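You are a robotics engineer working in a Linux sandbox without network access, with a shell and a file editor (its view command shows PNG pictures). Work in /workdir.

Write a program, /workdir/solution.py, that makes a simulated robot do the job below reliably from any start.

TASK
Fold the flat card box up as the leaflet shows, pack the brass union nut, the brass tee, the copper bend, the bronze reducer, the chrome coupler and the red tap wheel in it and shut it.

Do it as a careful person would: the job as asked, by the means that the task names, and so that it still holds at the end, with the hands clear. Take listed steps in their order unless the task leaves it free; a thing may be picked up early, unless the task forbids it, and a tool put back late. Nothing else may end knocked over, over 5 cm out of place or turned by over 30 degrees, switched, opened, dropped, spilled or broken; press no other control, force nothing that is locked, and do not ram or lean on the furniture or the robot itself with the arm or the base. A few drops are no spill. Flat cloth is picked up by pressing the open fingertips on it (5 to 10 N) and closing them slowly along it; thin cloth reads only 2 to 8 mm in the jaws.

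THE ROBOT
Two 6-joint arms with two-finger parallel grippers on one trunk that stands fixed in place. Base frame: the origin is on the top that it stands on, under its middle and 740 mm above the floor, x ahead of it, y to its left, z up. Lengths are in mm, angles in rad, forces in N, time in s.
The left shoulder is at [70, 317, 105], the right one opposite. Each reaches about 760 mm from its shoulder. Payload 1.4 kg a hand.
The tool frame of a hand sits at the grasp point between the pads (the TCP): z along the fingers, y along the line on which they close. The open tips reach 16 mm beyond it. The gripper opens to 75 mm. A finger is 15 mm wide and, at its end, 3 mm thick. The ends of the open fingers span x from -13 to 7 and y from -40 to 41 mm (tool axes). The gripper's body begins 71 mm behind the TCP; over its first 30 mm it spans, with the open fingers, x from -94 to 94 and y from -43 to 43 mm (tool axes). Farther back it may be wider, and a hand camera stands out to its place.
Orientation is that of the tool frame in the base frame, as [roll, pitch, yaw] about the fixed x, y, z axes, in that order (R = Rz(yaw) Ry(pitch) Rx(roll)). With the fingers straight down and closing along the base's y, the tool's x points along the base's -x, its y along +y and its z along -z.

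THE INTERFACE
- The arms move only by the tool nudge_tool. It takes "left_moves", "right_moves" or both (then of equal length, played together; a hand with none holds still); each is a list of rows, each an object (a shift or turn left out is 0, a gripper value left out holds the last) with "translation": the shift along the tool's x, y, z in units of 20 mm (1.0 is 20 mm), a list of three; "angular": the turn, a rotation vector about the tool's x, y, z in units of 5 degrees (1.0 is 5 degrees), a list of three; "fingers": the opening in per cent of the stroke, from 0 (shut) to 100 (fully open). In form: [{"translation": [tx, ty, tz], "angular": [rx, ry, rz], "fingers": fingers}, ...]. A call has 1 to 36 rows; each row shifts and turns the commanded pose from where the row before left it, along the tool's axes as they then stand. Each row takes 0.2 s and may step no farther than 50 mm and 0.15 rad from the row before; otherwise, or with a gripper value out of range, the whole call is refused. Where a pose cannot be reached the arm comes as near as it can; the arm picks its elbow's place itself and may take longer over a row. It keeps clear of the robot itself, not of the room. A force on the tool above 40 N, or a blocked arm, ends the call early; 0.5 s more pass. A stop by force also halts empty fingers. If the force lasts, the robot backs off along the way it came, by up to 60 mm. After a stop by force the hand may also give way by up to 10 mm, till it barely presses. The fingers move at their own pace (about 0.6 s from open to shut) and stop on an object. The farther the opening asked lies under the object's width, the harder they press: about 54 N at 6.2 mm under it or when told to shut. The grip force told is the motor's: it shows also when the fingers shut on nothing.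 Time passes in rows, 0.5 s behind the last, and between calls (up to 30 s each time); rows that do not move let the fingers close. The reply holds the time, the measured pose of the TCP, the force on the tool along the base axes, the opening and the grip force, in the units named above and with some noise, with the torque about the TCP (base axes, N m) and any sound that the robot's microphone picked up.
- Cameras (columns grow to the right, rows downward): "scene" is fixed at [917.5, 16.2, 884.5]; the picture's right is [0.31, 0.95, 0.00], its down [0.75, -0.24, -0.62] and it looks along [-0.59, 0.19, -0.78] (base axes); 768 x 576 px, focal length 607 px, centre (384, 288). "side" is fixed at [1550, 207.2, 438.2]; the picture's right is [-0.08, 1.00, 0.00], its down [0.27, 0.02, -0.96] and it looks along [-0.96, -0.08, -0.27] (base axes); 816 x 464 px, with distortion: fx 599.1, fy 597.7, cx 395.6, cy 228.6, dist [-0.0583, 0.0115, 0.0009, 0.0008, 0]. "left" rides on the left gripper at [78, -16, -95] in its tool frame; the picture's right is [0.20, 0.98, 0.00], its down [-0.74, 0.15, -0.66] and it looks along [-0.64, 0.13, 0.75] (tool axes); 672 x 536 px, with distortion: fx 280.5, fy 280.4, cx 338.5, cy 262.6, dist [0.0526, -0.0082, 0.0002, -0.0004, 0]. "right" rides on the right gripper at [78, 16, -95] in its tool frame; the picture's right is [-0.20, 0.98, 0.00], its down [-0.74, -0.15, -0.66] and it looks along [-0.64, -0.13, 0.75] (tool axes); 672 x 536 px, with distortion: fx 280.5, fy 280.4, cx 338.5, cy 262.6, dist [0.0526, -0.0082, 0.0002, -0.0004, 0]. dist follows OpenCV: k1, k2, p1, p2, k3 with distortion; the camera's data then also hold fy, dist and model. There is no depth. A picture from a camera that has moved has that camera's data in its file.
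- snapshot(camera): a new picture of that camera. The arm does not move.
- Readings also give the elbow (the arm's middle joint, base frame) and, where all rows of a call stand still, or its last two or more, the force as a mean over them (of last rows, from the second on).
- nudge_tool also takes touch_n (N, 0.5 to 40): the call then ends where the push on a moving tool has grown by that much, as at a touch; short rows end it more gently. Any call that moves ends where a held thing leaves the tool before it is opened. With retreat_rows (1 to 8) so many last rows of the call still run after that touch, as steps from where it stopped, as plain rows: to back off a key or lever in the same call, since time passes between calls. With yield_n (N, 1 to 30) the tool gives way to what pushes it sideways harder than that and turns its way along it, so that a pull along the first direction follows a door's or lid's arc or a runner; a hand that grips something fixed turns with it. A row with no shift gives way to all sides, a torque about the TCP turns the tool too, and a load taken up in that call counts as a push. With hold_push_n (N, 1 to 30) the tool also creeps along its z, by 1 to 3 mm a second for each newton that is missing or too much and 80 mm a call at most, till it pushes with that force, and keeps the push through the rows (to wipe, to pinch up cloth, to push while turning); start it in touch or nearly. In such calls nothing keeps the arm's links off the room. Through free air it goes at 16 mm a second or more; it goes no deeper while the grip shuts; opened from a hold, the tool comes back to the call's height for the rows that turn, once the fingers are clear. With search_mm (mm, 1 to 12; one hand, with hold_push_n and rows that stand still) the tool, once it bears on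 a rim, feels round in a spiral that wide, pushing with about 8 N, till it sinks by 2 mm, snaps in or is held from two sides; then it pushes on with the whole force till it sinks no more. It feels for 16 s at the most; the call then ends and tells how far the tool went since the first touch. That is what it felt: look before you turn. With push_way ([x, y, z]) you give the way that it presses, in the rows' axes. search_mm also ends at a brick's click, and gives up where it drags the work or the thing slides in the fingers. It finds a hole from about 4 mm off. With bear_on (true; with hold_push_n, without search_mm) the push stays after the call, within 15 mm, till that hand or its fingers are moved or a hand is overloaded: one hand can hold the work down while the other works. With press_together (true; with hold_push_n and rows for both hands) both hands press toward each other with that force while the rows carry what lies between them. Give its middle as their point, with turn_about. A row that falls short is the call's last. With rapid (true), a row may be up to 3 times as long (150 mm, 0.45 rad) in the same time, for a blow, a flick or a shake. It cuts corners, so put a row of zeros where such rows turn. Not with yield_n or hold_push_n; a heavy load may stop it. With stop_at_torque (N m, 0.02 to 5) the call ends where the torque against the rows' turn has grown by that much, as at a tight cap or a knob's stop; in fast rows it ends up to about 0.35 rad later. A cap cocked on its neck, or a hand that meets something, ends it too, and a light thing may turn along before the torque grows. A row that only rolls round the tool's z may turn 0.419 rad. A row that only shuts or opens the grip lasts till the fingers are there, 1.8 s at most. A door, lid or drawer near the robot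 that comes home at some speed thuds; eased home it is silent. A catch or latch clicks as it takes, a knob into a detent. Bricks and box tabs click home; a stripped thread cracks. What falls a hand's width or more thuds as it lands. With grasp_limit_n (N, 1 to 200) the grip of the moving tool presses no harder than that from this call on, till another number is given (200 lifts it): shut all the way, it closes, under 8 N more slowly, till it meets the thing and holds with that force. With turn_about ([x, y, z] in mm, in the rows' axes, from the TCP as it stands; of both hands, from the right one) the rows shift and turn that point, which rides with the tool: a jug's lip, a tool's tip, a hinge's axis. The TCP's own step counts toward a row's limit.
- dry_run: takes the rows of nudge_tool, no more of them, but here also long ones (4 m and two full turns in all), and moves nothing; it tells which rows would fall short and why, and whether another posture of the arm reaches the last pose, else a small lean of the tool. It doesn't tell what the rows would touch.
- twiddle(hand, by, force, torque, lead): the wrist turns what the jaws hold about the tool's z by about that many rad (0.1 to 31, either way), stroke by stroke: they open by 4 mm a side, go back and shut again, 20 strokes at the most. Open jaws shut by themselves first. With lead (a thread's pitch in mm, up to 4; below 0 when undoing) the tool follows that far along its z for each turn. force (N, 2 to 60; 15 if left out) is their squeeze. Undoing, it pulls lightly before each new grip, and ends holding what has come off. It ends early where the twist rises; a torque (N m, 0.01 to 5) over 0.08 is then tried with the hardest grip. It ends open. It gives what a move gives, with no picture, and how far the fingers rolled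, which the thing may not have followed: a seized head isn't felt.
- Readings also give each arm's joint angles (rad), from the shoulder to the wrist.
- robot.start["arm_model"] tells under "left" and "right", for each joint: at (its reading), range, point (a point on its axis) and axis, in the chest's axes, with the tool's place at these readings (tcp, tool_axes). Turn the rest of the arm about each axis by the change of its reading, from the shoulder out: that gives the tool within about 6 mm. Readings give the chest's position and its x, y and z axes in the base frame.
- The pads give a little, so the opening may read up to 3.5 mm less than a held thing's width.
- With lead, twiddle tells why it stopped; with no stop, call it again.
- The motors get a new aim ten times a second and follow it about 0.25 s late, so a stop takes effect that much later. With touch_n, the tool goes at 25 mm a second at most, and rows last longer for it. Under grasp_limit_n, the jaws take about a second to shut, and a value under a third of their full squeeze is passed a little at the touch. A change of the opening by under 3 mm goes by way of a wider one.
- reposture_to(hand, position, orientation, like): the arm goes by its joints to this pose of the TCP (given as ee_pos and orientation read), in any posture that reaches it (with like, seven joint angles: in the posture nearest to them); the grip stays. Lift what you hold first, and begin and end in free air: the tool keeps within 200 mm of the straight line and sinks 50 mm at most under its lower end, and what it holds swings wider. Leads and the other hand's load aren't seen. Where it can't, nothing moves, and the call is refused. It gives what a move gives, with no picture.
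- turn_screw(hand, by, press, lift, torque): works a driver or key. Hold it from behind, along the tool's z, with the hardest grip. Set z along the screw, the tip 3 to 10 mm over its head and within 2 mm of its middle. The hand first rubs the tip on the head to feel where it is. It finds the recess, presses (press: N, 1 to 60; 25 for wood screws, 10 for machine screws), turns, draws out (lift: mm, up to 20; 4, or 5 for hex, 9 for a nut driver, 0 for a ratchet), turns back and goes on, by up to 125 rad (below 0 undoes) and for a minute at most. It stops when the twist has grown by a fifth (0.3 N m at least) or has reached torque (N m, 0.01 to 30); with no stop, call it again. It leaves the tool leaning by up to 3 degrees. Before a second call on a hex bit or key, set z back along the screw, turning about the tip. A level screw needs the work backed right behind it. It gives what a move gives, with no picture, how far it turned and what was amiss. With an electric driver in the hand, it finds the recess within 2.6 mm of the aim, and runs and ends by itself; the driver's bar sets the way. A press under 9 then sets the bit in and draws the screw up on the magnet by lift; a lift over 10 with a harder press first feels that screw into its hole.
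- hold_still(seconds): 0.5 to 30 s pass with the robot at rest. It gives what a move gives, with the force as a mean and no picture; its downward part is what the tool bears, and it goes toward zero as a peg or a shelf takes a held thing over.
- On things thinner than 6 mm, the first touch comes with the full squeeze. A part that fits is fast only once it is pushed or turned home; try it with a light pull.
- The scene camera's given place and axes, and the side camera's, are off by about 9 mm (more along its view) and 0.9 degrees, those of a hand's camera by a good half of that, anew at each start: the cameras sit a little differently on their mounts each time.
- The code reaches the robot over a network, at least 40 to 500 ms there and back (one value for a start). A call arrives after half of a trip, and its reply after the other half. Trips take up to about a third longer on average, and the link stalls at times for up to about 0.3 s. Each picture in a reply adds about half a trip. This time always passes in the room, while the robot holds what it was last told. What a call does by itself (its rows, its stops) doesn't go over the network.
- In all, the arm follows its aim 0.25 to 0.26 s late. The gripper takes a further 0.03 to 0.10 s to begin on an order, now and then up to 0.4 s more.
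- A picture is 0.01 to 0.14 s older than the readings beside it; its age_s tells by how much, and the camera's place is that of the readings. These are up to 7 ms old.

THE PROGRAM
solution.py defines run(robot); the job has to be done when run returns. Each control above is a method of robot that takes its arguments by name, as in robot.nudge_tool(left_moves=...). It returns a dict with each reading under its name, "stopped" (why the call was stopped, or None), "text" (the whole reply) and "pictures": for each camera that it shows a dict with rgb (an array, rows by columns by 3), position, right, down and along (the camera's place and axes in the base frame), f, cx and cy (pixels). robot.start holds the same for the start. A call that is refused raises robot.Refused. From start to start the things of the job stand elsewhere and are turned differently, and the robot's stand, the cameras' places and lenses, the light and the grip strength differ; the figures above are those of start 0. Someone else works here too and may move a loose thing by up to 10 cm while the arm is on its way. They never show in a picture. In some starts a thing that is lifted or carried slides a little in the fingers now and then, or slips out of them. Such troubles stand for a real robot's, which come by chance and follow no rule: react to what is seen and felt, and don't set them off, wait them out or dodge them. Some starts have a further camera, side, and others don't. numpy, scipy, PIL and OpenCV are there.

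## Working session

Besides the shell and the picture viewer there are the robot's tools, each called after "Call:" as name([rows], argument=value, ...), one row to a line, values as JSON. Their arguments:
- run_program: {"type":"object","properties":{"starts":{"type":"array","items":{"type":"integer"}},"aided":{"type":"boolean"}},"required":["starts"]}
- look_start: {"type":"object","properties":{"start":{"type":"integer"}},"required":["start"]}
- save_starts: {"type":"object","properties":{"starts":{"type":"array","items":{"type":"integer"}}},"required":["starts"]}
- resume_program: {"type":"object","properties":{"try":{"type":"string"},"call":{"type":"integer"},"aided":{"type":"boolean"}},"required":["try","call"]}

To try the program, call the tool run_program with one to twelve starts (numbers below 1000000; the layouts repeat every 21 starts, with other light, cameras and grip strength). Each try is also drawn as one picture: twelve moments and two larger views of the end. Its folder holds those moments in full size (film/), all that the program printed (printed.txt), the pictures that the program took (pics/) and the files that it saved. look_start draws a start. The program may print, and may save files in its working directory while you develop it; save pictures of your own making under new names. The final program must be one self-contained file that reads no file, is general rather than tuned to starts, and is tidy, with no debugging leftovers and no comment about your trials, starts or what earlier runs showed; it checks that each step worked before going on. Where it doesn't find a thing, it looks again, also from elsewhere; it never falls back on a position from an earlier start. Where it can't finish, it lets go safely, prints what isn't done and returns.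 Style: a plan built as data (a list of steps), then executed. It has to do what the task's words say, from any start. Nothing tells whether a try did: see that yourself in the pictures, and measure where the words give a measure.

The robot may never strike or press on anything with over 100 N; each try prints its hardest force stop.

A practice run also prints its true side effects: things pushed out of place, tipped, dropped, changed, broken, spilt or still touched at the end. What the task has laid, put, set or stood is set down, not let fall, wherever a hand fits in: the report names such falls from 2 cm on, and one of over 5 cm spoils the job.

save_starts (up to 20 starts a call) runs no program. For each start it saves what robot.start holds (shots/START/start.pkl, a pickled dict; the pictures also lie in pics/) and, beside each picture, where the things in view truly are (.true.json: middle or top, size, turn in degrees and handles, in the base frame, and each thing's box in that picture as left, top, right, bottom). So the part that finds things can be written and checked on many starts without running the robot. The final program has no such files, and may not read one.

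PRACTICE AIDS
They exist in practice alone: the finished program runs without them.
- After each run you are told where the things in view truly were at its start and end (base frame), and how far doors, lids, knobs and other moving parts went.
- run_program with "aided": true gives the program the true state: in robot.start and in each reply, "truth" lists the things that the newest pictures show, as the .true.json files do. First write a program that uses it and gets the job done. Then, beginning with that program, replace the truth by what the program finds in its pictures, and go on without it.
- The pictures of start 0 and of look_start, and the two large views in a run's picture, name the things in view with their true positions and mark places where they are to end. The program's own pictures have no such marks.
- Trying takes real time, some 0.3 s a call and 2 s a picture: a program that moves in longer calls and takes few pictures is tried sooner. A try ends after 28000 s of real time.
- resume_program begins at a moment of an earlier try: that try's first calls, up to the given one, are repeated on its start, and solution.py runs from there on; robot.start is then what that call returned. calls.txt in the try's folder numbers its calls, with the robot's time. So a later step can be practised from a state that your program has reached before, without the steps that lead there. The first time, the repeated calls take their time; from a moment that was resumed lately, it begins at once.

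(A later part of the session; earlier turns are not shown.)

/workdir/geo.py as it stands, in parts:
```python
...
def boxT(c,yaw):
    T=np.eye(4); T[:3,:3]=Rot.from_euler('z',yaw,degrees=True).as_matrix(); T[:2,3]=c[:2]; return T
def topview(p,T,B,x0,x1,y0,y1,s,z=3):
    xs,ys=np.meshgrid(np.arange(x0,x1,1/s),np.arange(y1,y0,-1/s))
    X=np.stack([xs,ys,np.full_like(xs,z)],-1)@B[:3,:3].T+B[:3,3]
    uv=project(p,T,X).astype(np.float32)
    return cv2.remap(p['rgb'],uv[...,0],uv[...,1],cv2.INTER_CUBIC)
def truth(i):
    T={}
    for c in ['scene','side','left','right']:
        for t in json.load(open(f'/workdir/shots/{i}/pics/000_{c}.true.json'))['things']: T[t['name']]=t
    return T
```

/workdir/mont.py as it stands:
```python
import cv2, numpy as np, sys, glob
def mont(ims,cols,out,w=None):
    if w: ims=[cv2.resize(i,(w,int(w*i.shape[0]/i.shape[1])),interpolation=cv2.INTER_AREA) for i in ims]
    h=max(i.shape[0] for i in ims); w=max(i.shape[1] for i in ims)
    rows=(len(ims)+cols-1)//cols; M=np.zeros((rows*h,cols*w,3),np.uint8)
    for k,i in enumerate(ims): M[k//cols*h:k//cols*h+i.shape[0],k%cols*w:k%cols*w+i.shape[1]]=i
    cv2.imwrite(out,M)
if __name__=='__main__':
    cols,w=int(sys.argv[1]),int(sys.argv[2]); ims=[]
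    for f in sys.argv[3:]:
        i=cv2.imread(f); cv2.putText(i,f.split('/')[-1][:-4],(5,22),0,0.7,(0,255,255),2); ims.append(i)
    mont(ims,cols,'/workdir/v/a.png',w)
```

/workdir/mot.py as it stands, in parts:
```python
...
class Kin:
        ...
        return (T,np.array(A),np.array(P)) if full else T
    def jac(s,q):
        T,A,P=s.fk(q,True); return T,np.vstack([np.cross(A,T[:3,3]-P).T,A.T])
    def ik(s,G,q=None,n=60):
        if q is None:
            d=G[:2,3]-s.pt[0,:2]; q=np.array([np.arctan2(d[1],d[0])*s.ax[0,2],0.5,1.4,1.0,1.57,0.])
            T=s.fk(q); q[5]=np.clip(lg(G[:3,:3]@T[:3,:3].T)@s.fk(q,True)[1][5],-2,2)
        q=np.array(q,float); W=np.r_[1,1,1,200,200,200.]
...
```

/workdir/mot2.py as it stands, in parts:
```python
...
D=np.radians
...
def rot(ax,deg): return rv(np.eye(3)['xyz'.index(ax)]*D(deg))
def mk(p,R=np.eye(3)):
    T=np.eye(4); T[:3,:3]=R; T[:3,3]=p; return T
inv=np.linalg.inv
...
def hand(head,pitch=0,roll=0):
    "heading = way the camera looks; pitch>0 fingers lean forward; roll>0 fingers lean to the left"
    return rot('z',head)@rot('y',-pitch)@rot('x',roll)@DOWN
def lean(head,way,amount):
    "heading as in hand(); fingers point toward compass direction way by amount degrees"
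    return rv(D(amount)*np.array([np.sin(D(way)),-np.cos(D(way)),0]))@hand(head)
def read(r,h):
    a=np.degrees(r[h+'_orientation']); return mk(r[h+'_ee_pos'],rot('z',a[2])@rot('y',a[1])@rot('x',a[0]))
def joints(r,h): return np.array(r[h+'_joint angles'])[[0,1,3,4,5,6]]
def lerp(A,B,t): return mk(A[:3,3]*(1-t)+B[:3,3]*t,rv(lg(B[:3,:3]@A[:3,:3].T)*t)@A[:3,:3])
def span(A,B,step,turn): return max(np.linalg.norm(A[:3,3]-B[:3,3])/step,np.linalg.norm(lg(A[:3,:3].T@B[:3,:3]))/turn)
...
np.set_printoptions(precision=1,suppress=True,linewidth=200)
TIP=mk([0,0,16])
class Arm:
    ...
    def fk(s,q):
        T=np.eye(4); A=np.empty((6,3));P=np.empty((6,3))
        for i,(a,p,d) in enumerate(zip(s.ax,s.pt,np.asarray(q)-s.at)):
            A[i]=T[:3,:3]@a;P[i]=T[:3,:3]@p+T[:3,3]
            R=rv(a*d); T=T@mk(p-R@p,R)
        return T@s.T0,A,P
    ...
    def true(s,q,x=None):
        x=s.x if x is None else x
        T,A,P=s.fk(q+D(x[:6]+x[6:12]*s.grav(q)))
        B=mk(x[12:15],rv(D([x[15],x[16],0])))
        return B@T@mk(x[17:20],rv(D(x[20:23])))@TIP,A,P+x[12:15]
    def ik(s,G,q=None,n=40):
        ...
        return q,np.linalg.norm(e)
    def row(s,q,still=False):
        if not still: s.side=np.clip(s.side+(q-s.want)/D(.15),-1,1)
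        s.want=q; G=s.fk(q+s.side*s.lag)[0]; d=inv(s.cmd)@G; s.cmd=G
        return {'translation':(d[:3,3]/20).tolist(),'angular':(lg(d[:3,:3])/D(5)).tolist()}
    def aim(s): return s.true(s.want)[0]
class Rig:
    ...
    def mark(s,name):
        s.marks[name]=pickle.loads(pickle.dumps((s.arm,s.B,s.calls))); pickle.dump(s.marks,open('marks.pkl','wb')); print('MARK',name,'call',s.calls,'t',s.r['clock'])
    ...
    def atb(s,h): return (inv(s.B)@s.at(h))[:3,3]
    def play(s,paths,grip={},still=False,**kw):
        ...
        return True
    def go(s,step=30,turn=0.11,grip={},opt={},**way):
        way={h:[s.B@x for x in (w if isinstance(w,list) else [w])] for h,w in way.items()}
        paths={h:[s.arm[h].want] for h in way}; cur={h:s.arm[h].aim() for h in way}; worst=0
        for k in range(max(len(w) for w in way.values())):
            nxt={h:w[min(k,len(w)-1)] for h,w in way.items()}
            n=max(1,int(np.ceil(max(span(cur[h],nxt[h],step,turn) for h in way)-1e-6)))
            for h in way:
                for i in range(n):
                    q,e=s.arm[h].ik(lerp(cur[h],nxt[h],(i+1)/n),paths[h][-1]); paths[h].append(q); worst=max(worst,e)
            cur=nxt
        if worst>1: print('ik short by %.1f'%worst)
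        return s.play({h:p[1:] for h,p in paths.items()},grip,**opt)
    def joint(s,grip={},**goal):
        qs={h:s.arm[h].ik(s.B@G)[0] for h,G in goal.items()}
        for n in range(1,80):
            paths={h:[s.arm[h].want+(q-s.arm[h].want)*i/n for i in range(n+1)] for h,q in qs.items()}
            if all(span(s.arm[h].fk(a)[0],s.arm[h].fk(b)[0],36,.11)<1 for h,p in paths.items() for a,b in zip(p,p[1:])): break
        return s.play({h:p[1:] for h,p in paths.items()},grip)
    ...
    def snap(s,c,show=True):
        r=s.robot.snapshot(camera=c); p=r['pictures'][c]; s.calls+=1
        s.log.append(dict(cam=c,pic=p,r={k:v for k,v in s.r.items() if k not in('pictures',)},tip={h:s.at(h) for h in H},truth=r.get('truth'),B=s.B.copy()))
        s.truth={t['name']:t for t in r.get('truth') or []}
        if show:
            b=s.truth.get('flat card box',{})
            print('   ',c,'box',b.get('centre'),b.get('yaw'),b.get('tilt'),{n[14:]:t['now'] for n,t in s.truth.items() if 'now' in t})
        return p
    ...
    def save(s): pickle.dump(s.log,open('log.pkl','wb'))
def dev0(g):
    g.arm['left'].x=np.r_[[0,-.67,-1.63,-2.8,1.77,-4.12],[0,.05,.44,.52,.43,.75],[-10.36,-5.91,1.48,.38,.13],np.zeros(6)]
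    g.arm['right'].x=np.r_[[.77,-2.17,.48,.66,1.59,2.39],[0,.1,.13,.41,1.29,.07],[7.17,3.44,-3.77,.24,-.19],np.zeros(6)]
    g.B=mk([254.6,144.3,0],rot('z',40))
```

View /workdir/v/a.png

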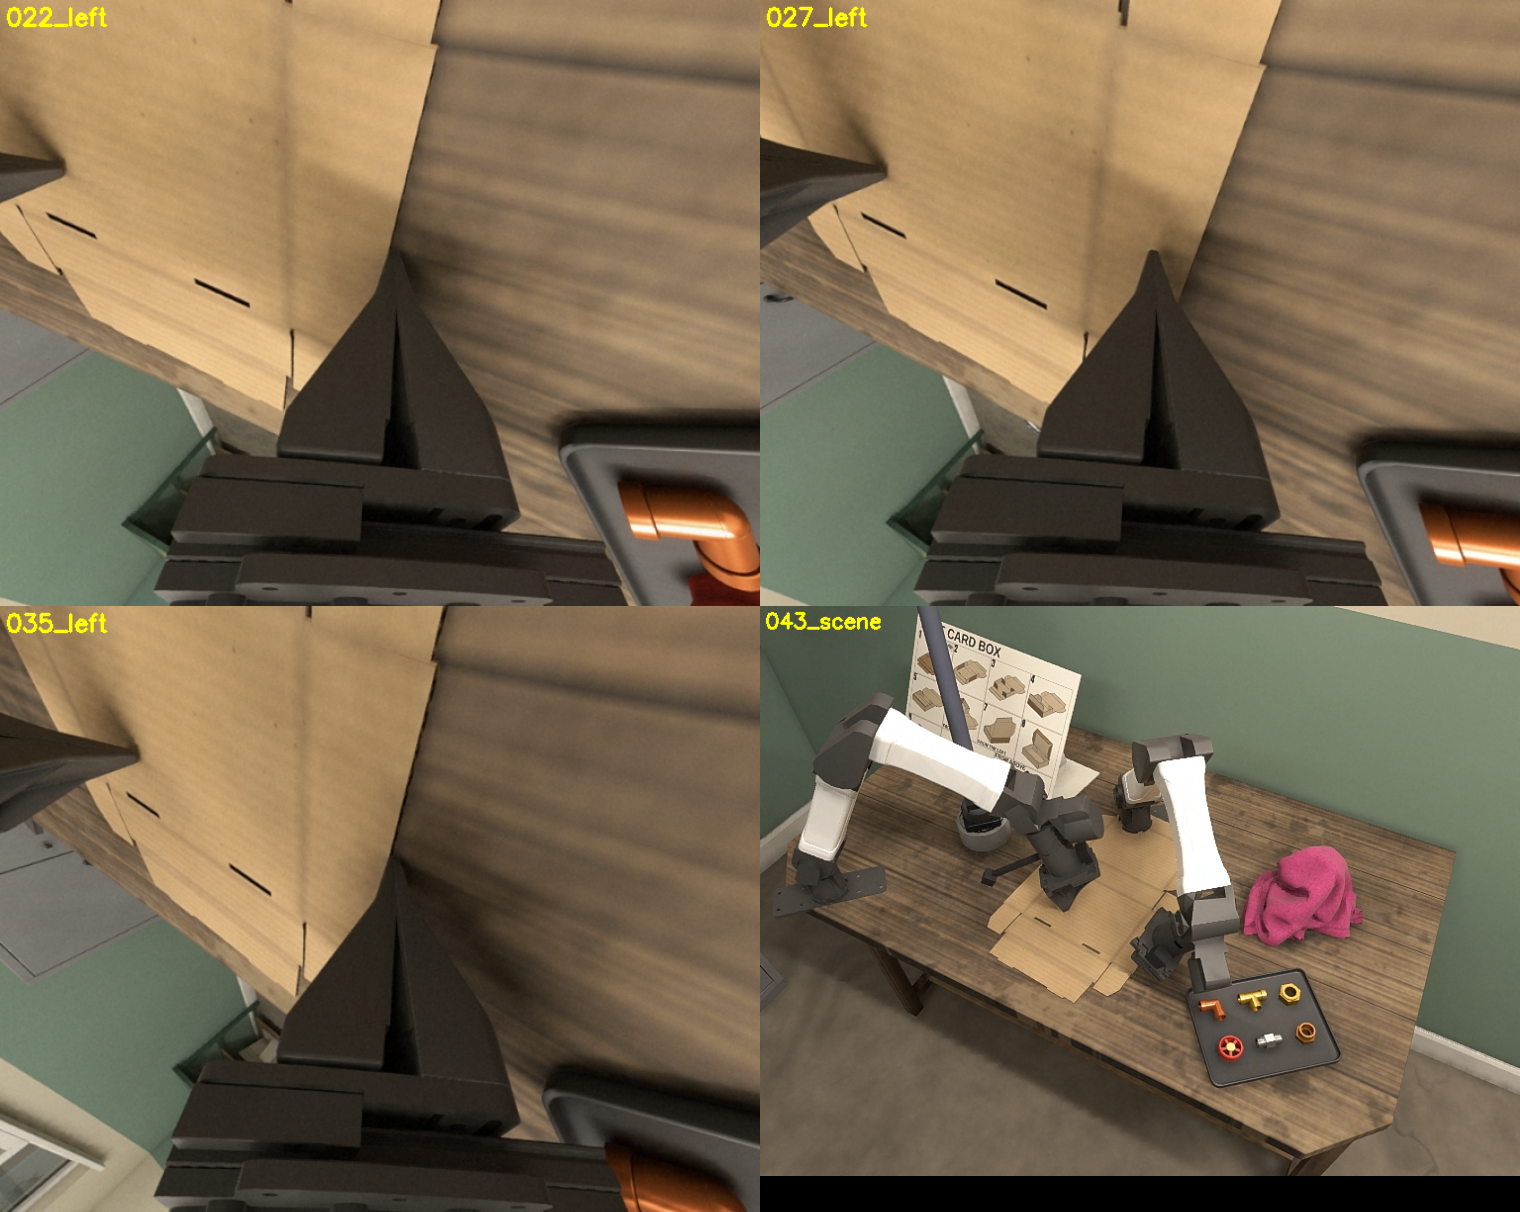

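```bash
cd /workdir; python3 - <<'E'
s=open('mot2.py').read()
s=s.replace("""    def row(s,q,still=False):
        if not still: s.side=np.clip(s.side+(q-s.want)/D(.15),-1,1)
        s.want=q; G=s.fk(q+s.side*s.lag)[0];""","""    def jac(s,q):
        T,A,P=s.true(q); return np.cross(A,T[:3,3]-P).T/1000
    def row(s,q,still=False):
        F=q[6:] if len(q)>6 else np.zeros(3); q=q[:6]; s.F=F
        if not still: s.side=np.clip(s.side+(q-s.want)/D(.15),-1,1)
        s.want=q; s.qc=q+s.side*s.lag+s.jac(q).T@F/KP; G=s.fk(s.qc)[0];""")
s=s.replace("TIP=mk([0,0,16])","TIP=mk([0,0,16]); KP=np.array([80,80,80,10,10,10.])")
a=s.index("    def go(s,"); b=s.index("    def joint(s,")
s=s[:a]+'''    def go(s,step=30,turn=0.10,grip={},opt={},**way):
        way={h:[(x if isinstance(x,tuple) else (x,np.zeros(3))) for x in (w if isinstance(w,list) else [w])] for h,w in way.items()}
        way={h:[(s.B@x,s.B[:3,:3]@F) for x,F in w] for h,w in way.items()}
        paths={h:[s.arm[h].want] for h in way}; cur={h:(s.arm[h].aim(),getattr(s.arm[h],'F',np.zeros(3))) for h in way}; worst=0
        for k in range(max(len(w) for w in way.values())):
            nxt={h:w[min(k,len(w)-1)] for h,w in way.items()}
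            n=max(1,int(np.ceil(max(span(cur[h][0],nxt[h][0],step,turn)+np.linalg.norm(cur[h][1]-nxt[h][1])/3 for h in way)-1e-6)))
            for h in way:
                for i in range(n):
                    t=(i+1)/n; q,e=s.arm[h].ik(lerp(cur[h][0],nxt[h][0],t),paths[h][-1][:6]); paths[h].append(np.r_[q,cur[h][1]*(1-t)+nxt[h][1]*t]); worst=max(worst,e)
            cur=nxt
        if worst>1: print('ik short by %.1f'%worst)
        return s.play({h:p[1:] for h,p in paths.items()},grip,**opt)
    def dj(s,h):
        a=s.arm[h]; q=joints(s.r,h); J=a.jac(q); tau=(a.qc-q)*KP; w=1/(a.lag*KP)
        F=np.linalg.lstsq(J.T*w[:,None],tau*w,rcond=None)[0]
        print('     ',h,'defl',np.degrees(a.qc-q).round(1),'F from joints (box)',F@s.B[:3,:3],'told',-np.array(s.r[h+'_contact_force'])@s.B[:3,:3],'at',s.atb(h))
'''+s[b:]
open('mot2.py','w').write(s)
E
cat > solution.py <<'E'
import sys; sys.path.insert(0,'/workdir')
from mot2 import *
def run(robot):
    g=Rig(robot,('004_start0','down'))
    RL=lean(-90,180,3)
    g.go(left=[mk([155,0,10],RL),mk([148,0,2],RL),(mk([145,0,-.3],RL),[0,0,-1])]); g.dj('left')
    g.go(left=(mk([144,0,-.3],RL),[-3,0,-1])); g.dj('left')
    g.go(left=(mk([144,0,-.3],RL),[-7,0,-1])); g.dj('left')
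    g.mark('press')
    def arc(a,N=7,f=1):
        c,s=np.cos(D(a)),np.sin(D(a))
        return (mk([96.5+45*c+1.5*s+2.8,0,1.5+45*s-1.5*c-.3],RL),[-N*c-f*s,0,-N*s+f*c])
    g.go(left=[arc(a) for a in (3,6,10,15)]); g.dj('left'); g.snap('left')
    g.go(left=[arc(a) for a in (20,25,30,35)]); g.dj('left'); g.snap('left')
    g.go(left=mk([160,0,25],RL)); g.dj('left'); g.snap('left')
    g.mark('up'); g.save()
E
```

```text
(no output)
```

Call:
resume_program(try="004_start0", call=14, aided=true)

```text
start 0: the program ran to its end; ended at 26 s after 9 calls; force stops 0; side effects: carton is still touched; picture: runs/006_start0/film.png
truly, at the start (base frame, mm): flat card box middle [255.0, 144.0, 2.0], turned 40.0 degrees; brass union nut middle [527.0, 415.0, 12.0], turned -96.0 degrees; flat card box inside top [254.0, 145.0, 3.0], turned 40.0 degrees; brass tee middle [520.0, 353.0, 14.0], turned -96.0 degrees; copper bend middle [514.0, 283.0, 13.0], turned -96.0 degrees; bronze reducer middle [597.0, 408.0, 14.0], turned -96.0 degrees; chrome coupler middle [591.0, 346.0, 14.0], turned -96.0 degrees; red tap wheel middle [585.0, 284.0, 13.0], turned -96.0 degrees; pink t-shirt middle [361.0, 523.0, 35.0], its own corners (two of the hem, then the upper outer ends) [[415.0, 462.0, 2.0], [349.0, 503.0, 1.0], [419.0, 604.0, 1.0], [353.0, 428.0, 3.0]], the middle of its top edge [334.0, 625.0, 2.0], 17% lying open; flat card box right lid wing middle [223.0, 353.0, 2.0], turned to 0.0 degrees (shut 90.0, open 0.0); flat card box lid flap middle [89.0, 344.0, 2.0], turned to 0.0 degrees (shut 90.0, open 0.0); flat card box lid middle [141.0, 281.0, 2.0], turned to -0.0 degrees (shut 90.0, open 0.0); flat card box right back ear middle [289.0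, 290.0, 2.0], turned to 0.0 degrees (shut 90.0, open 0.0); flat card box inner wall middle [346.0, 34.0, 2.0], turned to 0.0 degrees (shut 90.0, open 0.0); flat card box back wall middle [197.0, 214.0, 2.0], turned to -0.0 degrees (shut 90.0, open 0.0); flat card box left front ear middle [224.0, -5.0, 2.0], turned to -0.0 degrees (shut 90.0, open 0.0)
truly, at the end (base frame, mm): flat card box middle [255.0, 144.0, 2.0], turned 40.0 degrees; brass union nut middle [527.0, 415.0, 12.0], turned -96.0 degrees; flat card box inside top [254.0, 145.0, 3.0], turned 40.0 degrees; brass tee middle [520.0, 353.0, 14.0], turned -96.0 degrees; copper bend middle [514.0, 283.0, 13.0], turned -96.0 degrees; bronze reducer middle [597.0, 408.0, 14.0], turned -96.0 degrees; chrome coupler middle [591.0, 346.0, 14.0], turned -96.0 degrees; red tap wheel middle [585.0, 284.0, 13.0], turned -96.0 degrees; flat card box right side middle [347.0, 220.0, 2.0], turned to 0.0 degrees (shut 90.0, open 0.0); flat card box front wall middle [314.0, 73.0, 2.0], turned to 0.0 degrees (shut 90.0, open 0.0); flat card box left side middle [163.0, 68.0, 2.0], turned to 0.0 degrees (shut 90.0, open 0.0); flat card box wall top middle [330.0, 53.0, 2.0], turned to -0.0 degrees (shut 90.0, open 0.0); flat card box right back ear middle [288.0, 290.0, 2.0], turned to 0.0 degrees (shut 90.0, open 0.0); flat card box right front ear middle [407.0, 147.0, 2.0], turned to 0.0 degrees (shut 90.0, open 0.0); flat card box left front ear middle [224.0, -5.0, 2.0], turned to 0.0 degrees (shut 90.0, open 0.0); flat card box back wall middle [196.0, 214.0, 2.0], turned to 0.0 degrees (shut 90.0, open 0.0)
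truly, parts that move: flat card box right lid wing turns from 90 (shut) to 0 (open) degrees: 0 at the start, 0 to 0 on the way, 0 at the end; flat card box lid flap turns from 90 (shut) to 0 (open) degrees: 0 at the start, 0 to 0 on the way, 0 at the end; flat card box lid turns from 90 (shut) to 0 (open) degrees: -0 at the start, -0 to -0 on the way, -0 at the end; flat card box right back ear turns from 90 (shut) to 0 (open) degrees: 0 at the start, 0 to 0 on the way, 0 at the end; flat card box inner wall turns from 90 (shut) to 0 (open) degrees: 0 at the start, 0 to 0 on the way, 0 at the end; flat card box back wall turns from 90 (shut) to 0 (open) degrees: -0 at the start, -0 to -0 on the way, 0 at the end; flat card box left front ear turns from 90 (shut) to 0 (open) degrees: -0 at the start, -0 to -0 on the way, 0 at the end; flat card box right side turns from 90 (shut) to 0 (open) degrees: 0 at the start, 0 to 10.8 on the way, 0 at the end
      left defl [ 0.1  0.2  0.1 -0.1 -0.5  0.1] F from joints (box) [-0.4 -0.3 -0.7] told [-0.6  0.1 -0.8] at [143.    0.2   0.4]
      left defl [ 0.8  0.1  0.7  2.  -3.   0.9] F from joints (box) [-3.2 -0.5 -0.6] told [-3.6 -2.2 -0.6] at [141.6   1.7   0.4]
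      left defl [ 1.5  0.4  1.3  5.2 -6.2  1.9] F from joints (box) [-7.  -0.5 -0.8] told [-8.3 -0.2 -1. ] at [140.7   2.3   0.8]
MARK press call 17 t 20.7
      left defl [ 1.4 -0.7  0.   6.1 -6.2  2. ] F from joints (box) [-7.1 -1.2  4.8] told [-5.5 -2.5  2.9] at [139.7   2.    8.9]
    left box [255.0, 144.0, 2.0] 40.0 0 {'right side': 10.8, 'front wall': 0.0, 'left side': 0.0, 'right back ear': 0.0, 'right front ear': 0.0, 'wall top': -0.0, 'left front ear': 0.0, 'back wall': 0.0}
      left defl [ 0.2 -0.8 -0.3  0.6 -0.7  0.6] F from joints (box) [-0.3 -0.8  3.3] told [-0.3  0.3  0.9] at [102.1   6.7  22.8]
    left box [255.0, 144.0, 2.0] 40.0 0 {'right side': -0.0, 'front wall': 0.0, 'left side': 0.0, 'right back ear': 0.0, 'wall top': -0.0, 'right front ear': 0.0, 'left front ear': 0.0, 'back wall': 0.0}
      left defl [-0.5  0.6 -0.7 -0.4  0.3 -0.4] F from joints (box) [ 0.4  0.2 -1. ] told [ 1.4 -0.   0.7] at [156.3   1.4  25. ]
    left box [255.0, 144.0, 2.0] 40.0 0 {'right side': 0.0, 'front wall': 0.0, 'left side': 0.0, 'wall top': -0.0, 'right back ear': 0.0, 'right front ear': 0.0, 'left front ear': 0.0, 'back wall': 0.0}
MARK up call 23 t 26.0
```

```bash
cd /workdir; python3 - <<'E'
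s=open('mot2.py').read()
s=s.replace("{n[14:]:t['now'] for n,t in s.truth.items() if 'now' in t})","{n[14:]:t['now'] for n,t in s.truth.items() if abs(t.get('now',0))>0.3})")
open('mot2.py','w').write(s)
E
cat > solution.py <<'E'
import sys; sys.path.insert(0,'/workdir')
from mot2 import *
def run(robot):
    g=Rig(robot,('006_start0','press'))
    RL=lean(-90,180,3)
    def arc(a,N=7,f=1):
        c,s=np.cos(D(a)),np.sin(D(a))
        return (mk([96.5+45*c+1.5*s,0,1.5+45*s-1.5*c-.3],RL),[-N,0,0])
    for a in range(3,40,3):
        g.go(left=arc(a)); g.dj('left'); g.snap('left')
        if g.atb('left')[0]<120: break
    g.go(left=mk([160,0,25],RL)); g.dj('left'); g.snap('left')
    g.mark('up'); g.save()
E
```

```text
(no output)
```

Call:
resume_program(try="006_start0", call=17, aided=true)

```text
start 0: the program ran to its end; ended at 31 s after 16 calls; force stops 0; side effects: carton is still touched; picture: runs/007_start0/film.png
truly, at the start (base frame, mm): flat card box middle [255.0, 144.0, 2.0], turned 40.0 degrees; brass union nut middle [527.0, 415.0, 12.0], turned -96.0 degrees; flat card box inside top [254.0, 145.0, 3.0], turned 40.0 degrees; brass tee middle [520.0, 353.0, 14.0], turned -96.0 degrees; copper bend middle [514.0, 283.0, 13.0], turned -96.0 degrees; bronze reducer middle [597.0, 408.0, 14.0], turned -96.0 degrees; chrome coupler middle [591.0, 346.0, 14.0], turned -96.0 degrees; red tap wheel middle [585.0, 284.0, 13.0], turned -96.0 degrees; pink t-shirt middle [361.0, 523.0, 35.0], its own corners (two of the hem, then the upper outer ends) [[415.0, 462.0, 2.0], [349.0, 503.0, 1.0], [419.0, 604.0, 1.0], [353.0, 428.0, 3.0]], the middle of its top edge [334.0, 625.0, 2.0], 17% lying open; flat card box right lid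 wing middle [223.0, 353.0, 2.0], turned to 0.0 degrees (shut 90.0, open 0.0); flat card box lid flap middle [89.0, 344.0, 2.0], turned to 0.0 degrees (shut 90.0, open 0.0); flat card box lid middle [141.0, 281.0, 2.0], turned to -0.0 degrees (shut 90.0, open 0.0); flat card box right back ear middle [289.0, 290.0, 2.0], turned to 0.0 degrees (shut 90.0, open 0.0); flat card box inner wall middle [346.0, 34.0, 2.0], turned to 0.0 degrees (shut 90.0, open 0.0); flat card box back wall middle [197.0, 214.0, 2.0], turned to -0.0 degrees (shut 90.0, open 0.0); flat card box left front ear middle [224.0, -5.0, 2.0], turned to -0.0 degrees (shut 90.0, open 0.0)
truly, at the end (base frame, mm): flat card box middle [254.0, 144.0, 2.0], turned 40.0 degrees; brass union nut middle [527.0, 415.0, 12.0], turned -96.0 degrees; flat card box inside top [253.0, 145.0, 3.0], turned 40.0 degrees; brass tee middle [520.0, 353.0, 14.0], turned -96.0 degrees; copper bend middle [514.0, 283.0, 13.0], turned -96.0 degrees; bronze reducer middle [597.0, 408.0, 14.0], turned -96.0 degrees; chrome coupler middle [591.0, 346.0, 14.0], turned -96.0 degrees; red tap wheel middle [585.0, 284.0, 13.0], turned -96.0 degrees; flat card box right side middle [346.0, 220.0, 2.0], turned to 0.0 degrees (shut 90.0, open 0.0); flat card box front wall middle [313.0, 73.0, 2.0], turned to 0.0 degrees (shut 90.0, open 0.0); flat card box left side middle [163.0, 67.0, 2.0], turned to 0.0 degrees (shut 90.0, open 0.0); flat card box wall top middle [330.0, 53.0, 2.0], turned to -0.0 degrees (shut 90.0, open 0.0); flat card box right back ear middle [287.0, 290.0, 2.0], turned to 0.0 degrees (shut 90.0, open 0.0); flat card box right front ear middle [406.0, 148.0, 2.0], turned to 0.0 degrees (shut 90.0, open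 0.0); flat card box left front ear middle [224.0, -5.0, 2.0], turned to 0.0 degrees (shut 90.0, open 0.0); flat card box back wall middle [195.0, 214.0, 2.0], turned to 0.0 degrees (shut 90.0, open 0.0)
truly, parts that move: flat card box right lid wing turns from 90 (shut) to 0 (open) degrees: 0 at the start, 0 to 0 on the way, 0 at the end; flat card box lid flap turns from 90 (shut) to 0 (open) degrees: 0 at the start, 0 to 0 on the way, 0 at the end; flat card box lid turns from 90 (shut) to 0 (open) degrees: -0 at the start, -0 to -0 on the way, -0 at the end; flat card box right back ear turns from 90 (shut) to 0 (open) degrees: 0 at the start, 0 to 0 on the way, 0 at the end; flat card box inner wall turns from 90 (shut) to 0 (open) degrees: 0 at the start, 0 to 0 on the way, 0 at the end; flat card box back wall turns from 90 (shut) to 0 (open) degrees: -0 at the start, -0 to -0 on the way, 0 at the end; flat card box left front ear turns from 90 (shut) to 0 (open) degrees: -0 at the start, -0 to -0 on the way, 0 at the end; flat card box right side turns from 90 (shut) to 0 (open) degrees: 0 at the start, 0 to 11.9 on the way, 0 at the end
      left defl [ 1.6 -0.3  1.3  6.8 -6.5  2.2] F from joints (box) [-7.8 -0.3  2. ] told [-7.9  1.2  0.3] at [140.8   2.2   0.9]
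    left box [255.0, 144.0, 2.0] 40.0 0 {}
      left defl [ 1.6 -0.3  0.3  5.9 -6.3  2.2] F from joints (box) [-7.3 -1.1  3.5] told [-6.1 -3.1  2.2] at [140.4   1.9   6.1]
    left box [255.0, 144.0, 2.0] 40.0 0 {'right side': 6.2}
      left defl [ 1.6 -0.5  0.2  6.1 -6.3  2.3] F from joints (box) [-7.3 -1.1  4.4] told [-7.3 -1.3  1.7] at [139.8   1.7   6.9]
    left box [255.0, 144.0, 2.0] 40.0 0 {'right side': 7.4}
      left defl [ 1.6 -0.7  0.1  6.2 -6.4  2.3] F from joints (box) [-7.3 -1.2  5.1] told [-6.1 -1.1  2.8] at [139.6   2.1   8. ]
    left box [255.0, 144.0, 2.0] 40.0 0 {'right side': 8.7}
      left defl [ 1.7 -1.   0.2  6.1 -6.4  2.2] F from joints (box) [-7.3 -1.4  5.6] told [-8.  -1.5  3.8] at [139.1   2.5   9.3]
    left box [255.0, 144.0, 2.0] 40.0 0 {'right side': 10.7}
      left defl [ 1.6 -1.2  0.2  6.1 -6.4  2.3] F from joints (box) [-7.3 -1.5  6.1] told [-6.4 -1.2  3.9] at [138.4   2.4  10.7]
    left box [254.0, 144.0, 2.0] 40.0 0 {'right side': 11.9}
      left defl [ 0.2 -1.   0.2  0.8 -1.2  0.7] F from joints (box) [-0.8 -0.8  2.7] told [-0.5  0.3  0.5] at [103.8   6.9  18.9]
    left box [254.0, 144.0, 2.0] 40.0 0 {}
      left defl [-0.2  0.6 -0.7 -0.2  0.3 -0.2] F from joints (box) [ 0.3  0.2 -0.6] told [ 0.4 -0.8  0.1] at [157.8   1.6  24.8]
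    left box [254.0, 144.0, 2.0] 40.0 0 {}
MARK up call 33 t 31.0
```

```bash
cd /workdir; cut -c1-160 runs/007_start0/printed.txt
```

```text
      left defl [ 1.6 -0.3  1.3  6.8 -6.5  2.2] F from joints (box) [-7.8 -0.3  2. ] told [-7.9  1.2  0.3] at [140.8   2.2   0.9]
    left box [255.0, 144.0, 2.0] 40.0 0 {}
      left defl [ 1.6 -0.3  0.3  5.9 -6.3  2.2] F from joints (box) [-7.3 -1.1  3.5] told [-6.1 -3.1  2.2] at [140.4   1.9   6.1]
    left box [255.0, 144.0, 2.0] 40.0 0 {'right side': 6.2}
      left defl [ 1.6 -0.5  0.2  6.1 -6.3  2.3] F from joints (box) [-7.3 -1.1  4.4] told [-7.3 -1.3  1.7] at [139.8   1.7   6.9]
    left box [255.0, 144.0, 2.0] 40.0 0 {'right side': 7.4}
      left defl [ 1.6 -0.7  0.1  6.2 -6.4  2.3] F from joints (box) [-7.3 -1.2  5.1] told [-6.1 -1.1  2.8] at [139.6   2.1   8. ]
    left box [255.0, 144.0, 2.0] 40.0 0 {'right side': 8.7}
      left defl [ 1.7 -1.   0.2  6.1 -6.4  2.2] F from joints (box) [-7.3 -1.4  5.6] told [-8.  -1.5  3.8] at [139.1   2.5   9.3]
    left box [255.0, 144.0, 2.0] 40.0 0 {'right side': 10.7}
      left defl [ 1.6 -1.2  0.2  6.1 -6.4  2.3] F from joints (box) [-7.3 -1.5  6.1] told [-6.4 -1.2  3.9] at [138.4   2.4  10.7]
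    left box [254.0, 144.0, 2.0] 40.0 0 {'right side': 11.9}
      left defl [ 0.2 -1.   0.2  0.8 -1.2  0.7] F from joints (box) [-0.8 -0.8  2.7] told [-0.5  0.3  0.5] at [103.8   6.9  18.9]
    left box [254.0, 144.0, 2.0] 40.0 0 {}
      left defl [-0.2  0.6 -0.7 -0.2  0.3 -0.2] F from joints (box) [ 0.3  0.2 -0.6] told [ 0.4 -0.8  0.1] at [157.8   1.6  24.8]
    left box [254.0, 144.0, 2.0] 40.0 0 {}
MARK up call 33 t 31.0
```

```bash
cd /workdir
cat > /tmp/t.py <<'E'
import sys; sys.path.insert(0,'/workdir')
from geo import *
log=pickle.load(open('runs/003_start0/log.pkl','rb'))[:28]; Ts=pickle.load(open('v/Ts.pkl','rb'))
F=boxT([410,-50],45); ims=[]
for j in (3,14,17):
    im=topview(log[j]['pic'],Ts[j],F,-200,200,-50,90,3,0)[:,:,::-1].copy()
    for k in range(-40,90,10): cv2.line(im,(0,(90-k)*3),(40 if k else 1200,(90-k)*3),(0,255,255),1)
    ims.append(im)
cv2.imwrite('v/a.png',np.vstack(ims))
E
python3 /tmp/t.py
```

```text
(no output)
```

View /workdir/v/a.png

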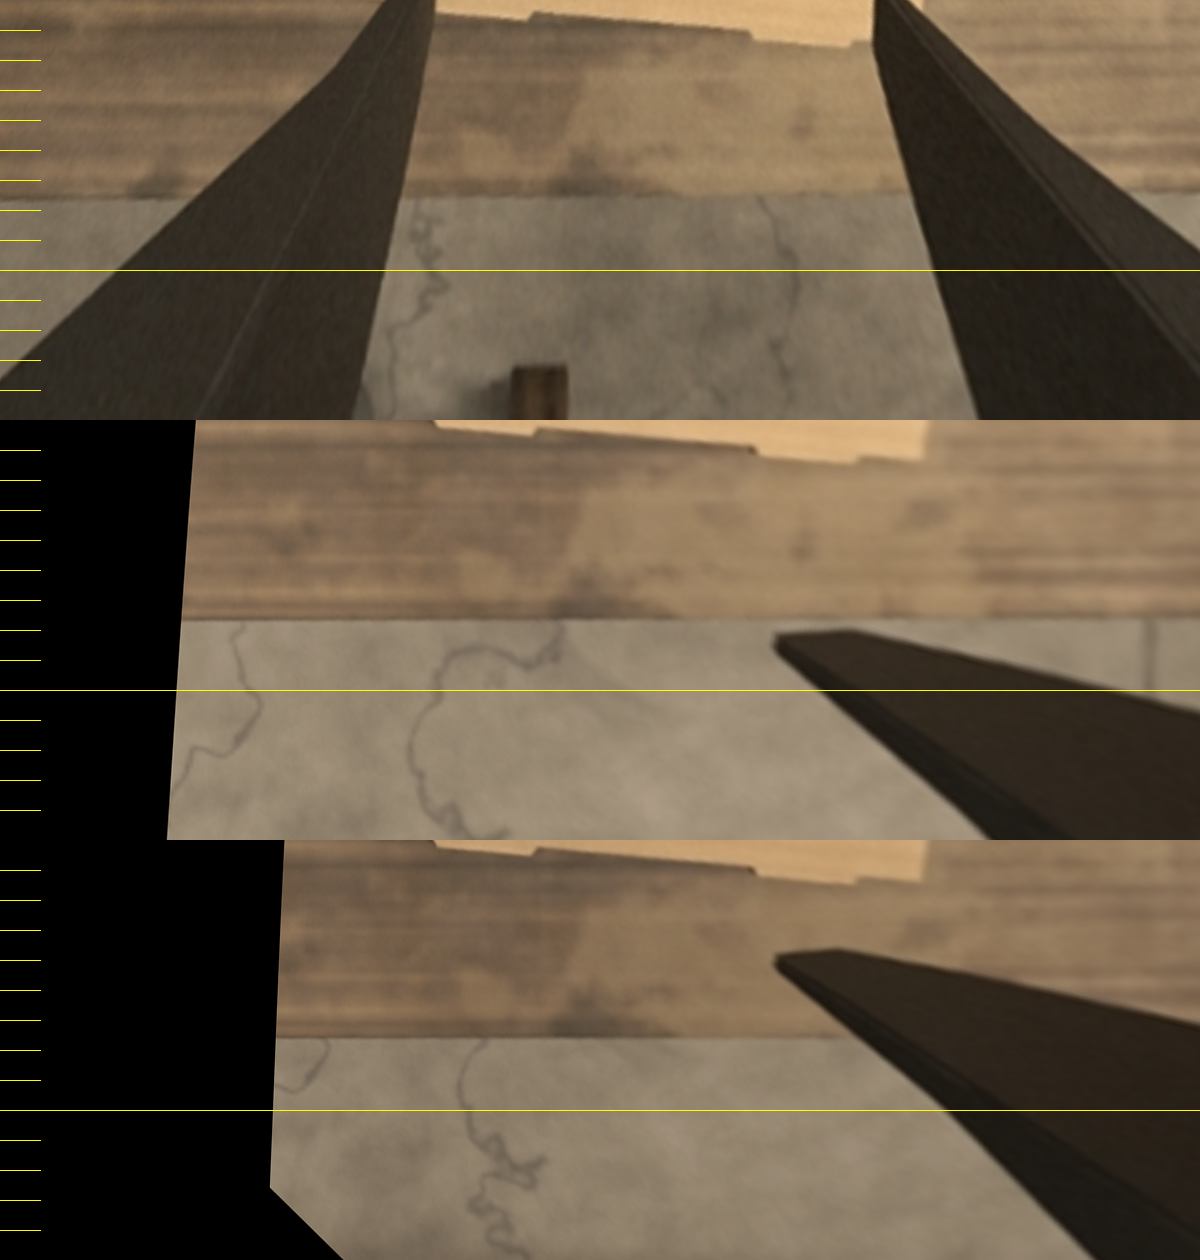

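```bash
cd /workdir
cat >> mot2.py <<'E'
TAB=mk([(254.6+301.3)/2**.5,(254.6-301.3)/2**.5,0],rot('z',45))
def rebox(g,c='scene'):
    g.snap(c); T=g.truth; b=T['flat card box']; yaw=b['yaw']
    g.B=mk([*b['centre'][:2],0],rot('z',yaw)); print('box in table frame',(inv(TAB)@g.B)[:2,3],yaw-45)
E
cat > solution.py <<'E'
import sys; sys.path.insert(0,'/workdir')
from mot2 import *
def run(robot):
    g=Rig(robot); dev0(g)
    RL=hand(-90)
    g.joint(left=mk([300,230,190],hand(-20,15)))
    g.joint(left=mk([0,70,40],RL))
    g.go(left=[mk([0,70,8],RL),(mk([0,70,3],RL),[0,0,-10])],step=10); g.dj('left')
    G=inv(g.B)@TAB@mk([-40,35,0])
    g.go(left=(G@mk([0,70,3],RL),[0,-4,-10]),step=10); g.dj('left')
    g.go(left=[G@mk([0,70,3],RL),G@mk([0,70,50],RL)],step=10); g.dj('left')
    rebox(g); g.mark('dragged')
    RL=lean(-90,-120,20); RR=lean(-90,0,40)
    g.go(left=[mk([0,10,30],RL),mk([0,10,6],RL),(mk([0,10,3],RL),[0,0,-22])],grip=dict(left=0)); g.dj('left')
    g.joint(right=mk([-190,-60,60],RR),grip=dict(right=0))
    g.go(right=[mk([-165,-55,-12],RR),mk([-135,-55,-12],RR)],step=15); g.dj('right'); g.snap('scene'); g.snap('right'); g.mark('under')
    def arc(a,r=36):
        c,s=np.cos(D(a)),np.sin(D(a)); return mk([-(96.5+r*c+5*s),-55,1.5+r*s-5*c],RR)
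    for a in range(-10,100,10):
        g.go(right=arc(a),step=5); g.dj('right'); g.snap('right')
    g.snap('scene'); g.mark('90')
    g.go(right=mk([-170,-55,20],RR),step=8); g.dj('right'); g.snap('right')
    g.save()
E
```

```text
(no output)
```

Call:
run_program(starts=[0], aided=true)

```text
start 0: the program ran to its end; ended at 44 s after 36 calls; force stops 3, the hardest at 40 N; side effects: carton is still touched; picture: runs/008_start0/film.png
truly, at the start (base frame, mm): flat card box middle [255.0, 144.0, 2.0], turned 40.0 degrees; brass union nut middle [527.0, 415.0, 12.0], turned -96.0 degrees; flat card box inside top [254.0, 145.0, 3.0], turned 40.0 degrees; brass tee middle [520.0, 353.0, 14.0], turned -96.0 degrees; copper bend middle [514.0, 283.0, 13.0], turned -96.0 degrees; bronze reducer middle [597.0, 408.0, 14.0], turned -96.0 degrees; chrome coupler middle [591.0, 346.0, 14.0], turned -96.0 degrees; red tap wheel middle [585.0, 284.0, 13.0], turned -96.0 degrees; pink t-shirt middle [361.0, 523.0, 35.0], its own corners (two of the hem, then the upper outer ends) [[415.0, 462.0, 2.0], [349.0, 503.0, 1.0], [419.0, 604.0, 1.0], [353.0, 428.0, 3.0]], the middle of its top edge [334.0, 625.0, 2.0], 17% lying open; flat card box right lid wing middle [223.0, 353.0, 2.0], turned to 0.0 degrees (shut 90.0, open 0.0); flat card box lid flap middle [89.0, 344.0, 2.0], turned to 0.0 degrees (shut 90.0, open 0.0); flat card box lid middle [141.0, 281.0, 2.0], turned to -0.0 degrees (shut 90.0, open 0.0); flat card box right back ear middle [289.0, 290.0, 2.0], turned to 0.0 degrees (shut 90.0, open 0.0); flat card box inner wall middle [346.0, 34.0, 2.0], turned to 0.0 degrees (shut 90.0, open 0.0); flat card box back wall middle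 [197.0, 214.0, 2.0], turned to -0.0 degrees (shut 90.0, open 0.0); flat card box left front ear middle [224.0, -5.0, 2.0], turned to -0.0 degrees (shut 90.0, open 0.0)
truly, at the end (base frame, mm): flat card box middle [324.0, 7.0, 2.0], turned 46.0 degrees; brass union nut middle [527.0, 415.0, 12.0], turned -96.0 degrees; flat card box inside top [322.0, 8.0, 3.0], turned 46.0 degrees; brass tee middle [520.0, 353.0, 14.0], turned -96.0 degrees; copper bend middle [514.0, 283.0, 13.0], turned -96.0 degrees; bronze reducer middle [597.0, 408.0, 14.0], turned -96.0 degrees; chrome coupler middle [591.0, 346.0, 14.0], turned -96.0 degrees; red tap wheel middle [585.0, 284.0, 13.0], turned -96.0 degrees; flat card box back wall middle [257.0, 70.0, 2.0], turned to 0.0 degrees (shut 90.0, open 0.0); flat card box left front ear middle [310.0, -144.0, 2.0], turned to 0.1 degrees (shut 90.0, open 0.0); flat card box left side middle [242.0, -80.0, 2.0], turned to -0.0 degrees (shut 90.0, open 0.0); flat card box front wall middle [390.0, -57.0, 2.0], turned to 0.1 degrees (shut 90.0, open 0.0); flat card box right side middle [406.0, 93.0, 2.0], turned to 0.4 degrees (shut 90.0, open 0.0); flat card box wall top middle [409.0, -74.0, 2.0], turned to -0.0 degrees (shut 90.0, open 0.0); flat card box right back ear middle [340.0, 156.0, 2.0], turned to 0.1 degrees (shut 90.0, open 0.0); flat card box left back ear middle [176.0, -17.0, 2.0], turned to 0.2 degrees (shut 90.0, open 0.0)
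truly, parts that move: flat card box right lid wing turns from 90 (shut) to 0 (open) degrees: 0 at the start, 0 to 0 on the way, 0 at the end; flat card box lid flap turns from 90 (shut) to 0 (open) degrees: 0 at the start, 0 to 0 on the way, 0 at the end; flat card box lid turns from 90 (shut) to 0 (open) degrees: -0 at the start, -0 to -0 on the way, 0 at the end; flat card box right back ear turns from 90 (shut) to 0 (open) degrees: 0 at the start, 0 to 0.1 on the way, 0.1 at the end; flat card box inner wall turns from 90 (shut) to 0 (open) degrees: 0 at the start, 0 to 0 on the way, 0 at the end; flat card box back wall turns from 90 (shut) to 0 (open) degrees: -0 at the start, -0 to 0.1 on the way, 0 at the end; flat card box left front ear turns from 90 (shut) to 0 (open) degrees: -0 at the start, -0 to 0.1 on the way, 0.1 at the end; flat card box right side turns from 90 (shut) to 0 (open) degrees: 0 at the start, 0 to 0.4 on the way, 0.4 at the end
ox [322.0, 4.0, 2.0] 46.0 0 {'right side': 0.4}
!! ['stops so far: 3, the hardest at 40 N']
      right defl [ 0.7  0.6 -1.1 -1.   0.4  0.9] F from joints (box) [ 6.   1.4 -5.9] told [ 6.   0.7 -1.4] at [-136.5  -54.7   -0.8]
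    right box [324.0, 7.0, 2.0] 46.0 0 {'right side': 0.4}
!! ['stops so far: 3, the hardest at 40 N']
      right defl [ 0.1 -0.5 -0.5  0.2  0.1  0.1] F from joints (box) [-1.4 -0.4  1.4] told [-0.9 -0.1  2. ] at [-131.   -55.2   11. ]
    right box [324.0, 7.0, 2.0] 46.0 0 {'right side': 0.4}
!! ['stops so far: 3, the hardest at 40 N']
      right defl [ 0.1 -0.6 -0.6  0.5  0.1  0.2] F from joints (box) [-1.8 -0.5  1.6] told [-0.5  0.6  1. ] at [-128.8  -55.3   17.1]
    right box [324.0, 7.0, 2.0] 46.0 0 {'right side': 0.4}
!! ['stops so far: 3, the hardest at 40 N']
      right defl [ 0.  -0.4 -0.4  0.2  0.4  0.3] F from joints (box) [-1.  -0.6  0.9] told [ 0.9 -0.2  1.9] at [-125.8  -54.1   24. ]
    right box [324.0, 7.0, 2.0] 46.0 0 {'right side': 0.4}
!! ['stops so far: 3, the hardest at 40 N']
      right defl [ 0.1  0.5 -0.6  0.5  0.2  0.3] F from joints (box) [ 0.3  0.1 -0.8] told [ 1.9 -0.7 -0.2] at [-122.7  -54.6   26.2]
    right box [324.0, 7.0, 2.0] 46.0 0 {'right side': 0.4}
!! ['stops so far: 3, the hardest at 40 N']
      right defl [ 0.3  0.5 -0.8  0.6  0.6  0.6] F from joints (box) [ 1.4  0.2 -2.3] told [ 1.1 -0.   1.3] at [-118.9  -54.    29.1]
    right box [324.0, 7.0, 2.0] 46.0 0 {'right side': 0.4}
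!! ['stops so far: 3, the hardest at 40 N']
      right defl [-0.   0.2 -0.7  0.5  0.1  0.2] F from joints (box) [-1.  -0.2  0.7] told [ 2.1 -0.3  0.8] at [-113.4  -54.    31.5]
    right box [324.0, 7.0, 2.0] 46.0 0 {'right side': 0.4}
!! ['stops so far: 3, the hardest at 40 N']
      right defl [-0.1  0.1 -0.3 -0.2  0.2  0.1] F from joints (box) [-0.1 -0.3  0.3] told [-0.6  1.1  0.1] at [-106.   -54.2   35.6]
    right box [324.0, 7.0, 2.0] 46.0 0 {'right side': 0.4}
!! ['stops so far: 3, the hardest at 40 N']
      right defl [-0.   0.1 -0.1 -0.9  0.2  0.2] F from joints (box) [ 1.2 -0.1 -0.6] told [ 1.8 -0.8  1.2] at [-100.   -54.2   37.3]
    right box [324.0, 7.0, 2.0] 46.0 0 {'right side': 0.4}
    scene box [324.0, 7.0, 2.0] 46.0 0 {'right side': 0.4}
MARK 90 call 34 t 40.9
!! ['stops so far: 3, the hardest at 40 N']
      right defl [-0.3 -0.6  0.5  0.4 -0.5 -0.1] F from joints (box) [-2.5 -0.3  2.7] told [-1.7  1.6  0.4] at [-171.3  -54.7   18.5]
    right box [324.0, 7.0, 2.0] 46.0 0 {'right side': 0.4}
```

```bash
cd /workdir; cut -c1-160 runs/008_start0/printed.txt | head -24; python3 mont.py 2 760 $(ls runs/008_start0/pics/*.png | tail -16 | sed -n '2p;3p;14p;15p')
```

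```text
      left defl [ 0.1  2.   2.1 -3.3 -0.4  0.1] F from joints (box) [  0.4   0.5 -15.2] told [  0.9  -1.7 -14.9] at [-0.9 72.2  3.1]
      left defl [ 0.4  2.4  0.  -7.9  0.5  0.9] F from joints (box) [ 0.1 -3.7 -9.5] told [-1.  -7.4 -5.5] at [ -56.2 -123.9    0.2]
      left defl [ 0.2 -1.  -0.4  0.1  0.2  0.3] F from joints (box) [ 0.1 -0.5  3.3] told [ 0.7 -1.1  1. ] at [ -57.3 -123.9   50.5]
    scene box [322.0, 4.0, 2.0] 46.0 0 {'right side': 0.4}
box in table frame [-24.1  76.4] 1.0
MARK dragged call 6 t 15.2
      left defl [-0.1  6.4  4.6  2.7  2.8 -0.9] F from joints (box) [ -1.1  -0.7 -24.2] told [ -0.3  -1.3 -25. ] at [ 4.  17.3 -1.1]
!! ['stops so far: 1, the hardest at 40 N', 'stopped in row 8 (right hand): the force on the tool passed its limit at 40 N (the readings are from after the stop
      right defl [  7.4  12.9  -3.  -11.5   5.4   5.9] F from joints (box) [ 96.4  22.6 -94.5] told [-0.2  1.1  0.1] at [-163.7  -55.8   -0.4]
    scene box [322.0, 4.0, 2.0] 46.0 0 {'right side': 0.4}
    right box [322.0, 4.0, 2.0] 46.0 0 {'right side': 0.4}
MARK under call 11 t 24.0
!! ['stops so far: 2, the hardest at 40 N', 'stopped in row 3 (right hand): the force on the tool passed its limit at 40 N (the readings are from after the stop
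      right defl [  7.6  12.1  -3.5 -10.7   5.3   5.9] F from joints (box) [ 93.3  22.4 -93.2] told [ 0.3 -0.3  0. ] at [-161.7  -56.6   -1.6]
    right box [322.0, 4.0, 2.0] 46.0 0 {'right side': 0.4}
!! ['stops so far: 3, the hardest at 40 N', 'stopped in row 5 (right hand): the force on the tool passed its limit at 40 N (the readings are from after the stop
      right defl [ 3.3  5.4 -2.4 -4.1  2.5  2.6] F from joints (box) [ 39.5   9.8 -40.6] told [-0.3  0.4  0.4] at [-146.2  -55.7   -1.3]
    right box [322.0, 4.0, 2.0] 46.0 0 {'right side': 0.4}
!! ['stops so far: 3, the hardest at 40 N']
      right defl [ 0.7  0.6 -1.1 -1.   0.4  0.9] F from joints (box) [ 6.   1.4 -5.9] told [ 6.   0.7 -1.4] at [-136.5  -54.7   -0.8]
    right box [324.0, 7.0, 2.0] 46.0 0 {'right side': 0.4}
!! ['stops so far: 3, the hardest at 40 N']
      right defl [ 0.1 -0.5 -0.5  0.2  0.1  0.1] F from joints (box) [-1.4 -0.4  1.4] told [-0.9 -0.1  2. ] at [-131.   -55.2   11. ]
    right box [324.0, 7.0, 2.0] 46.0 0 {'right side': 0.4}
```

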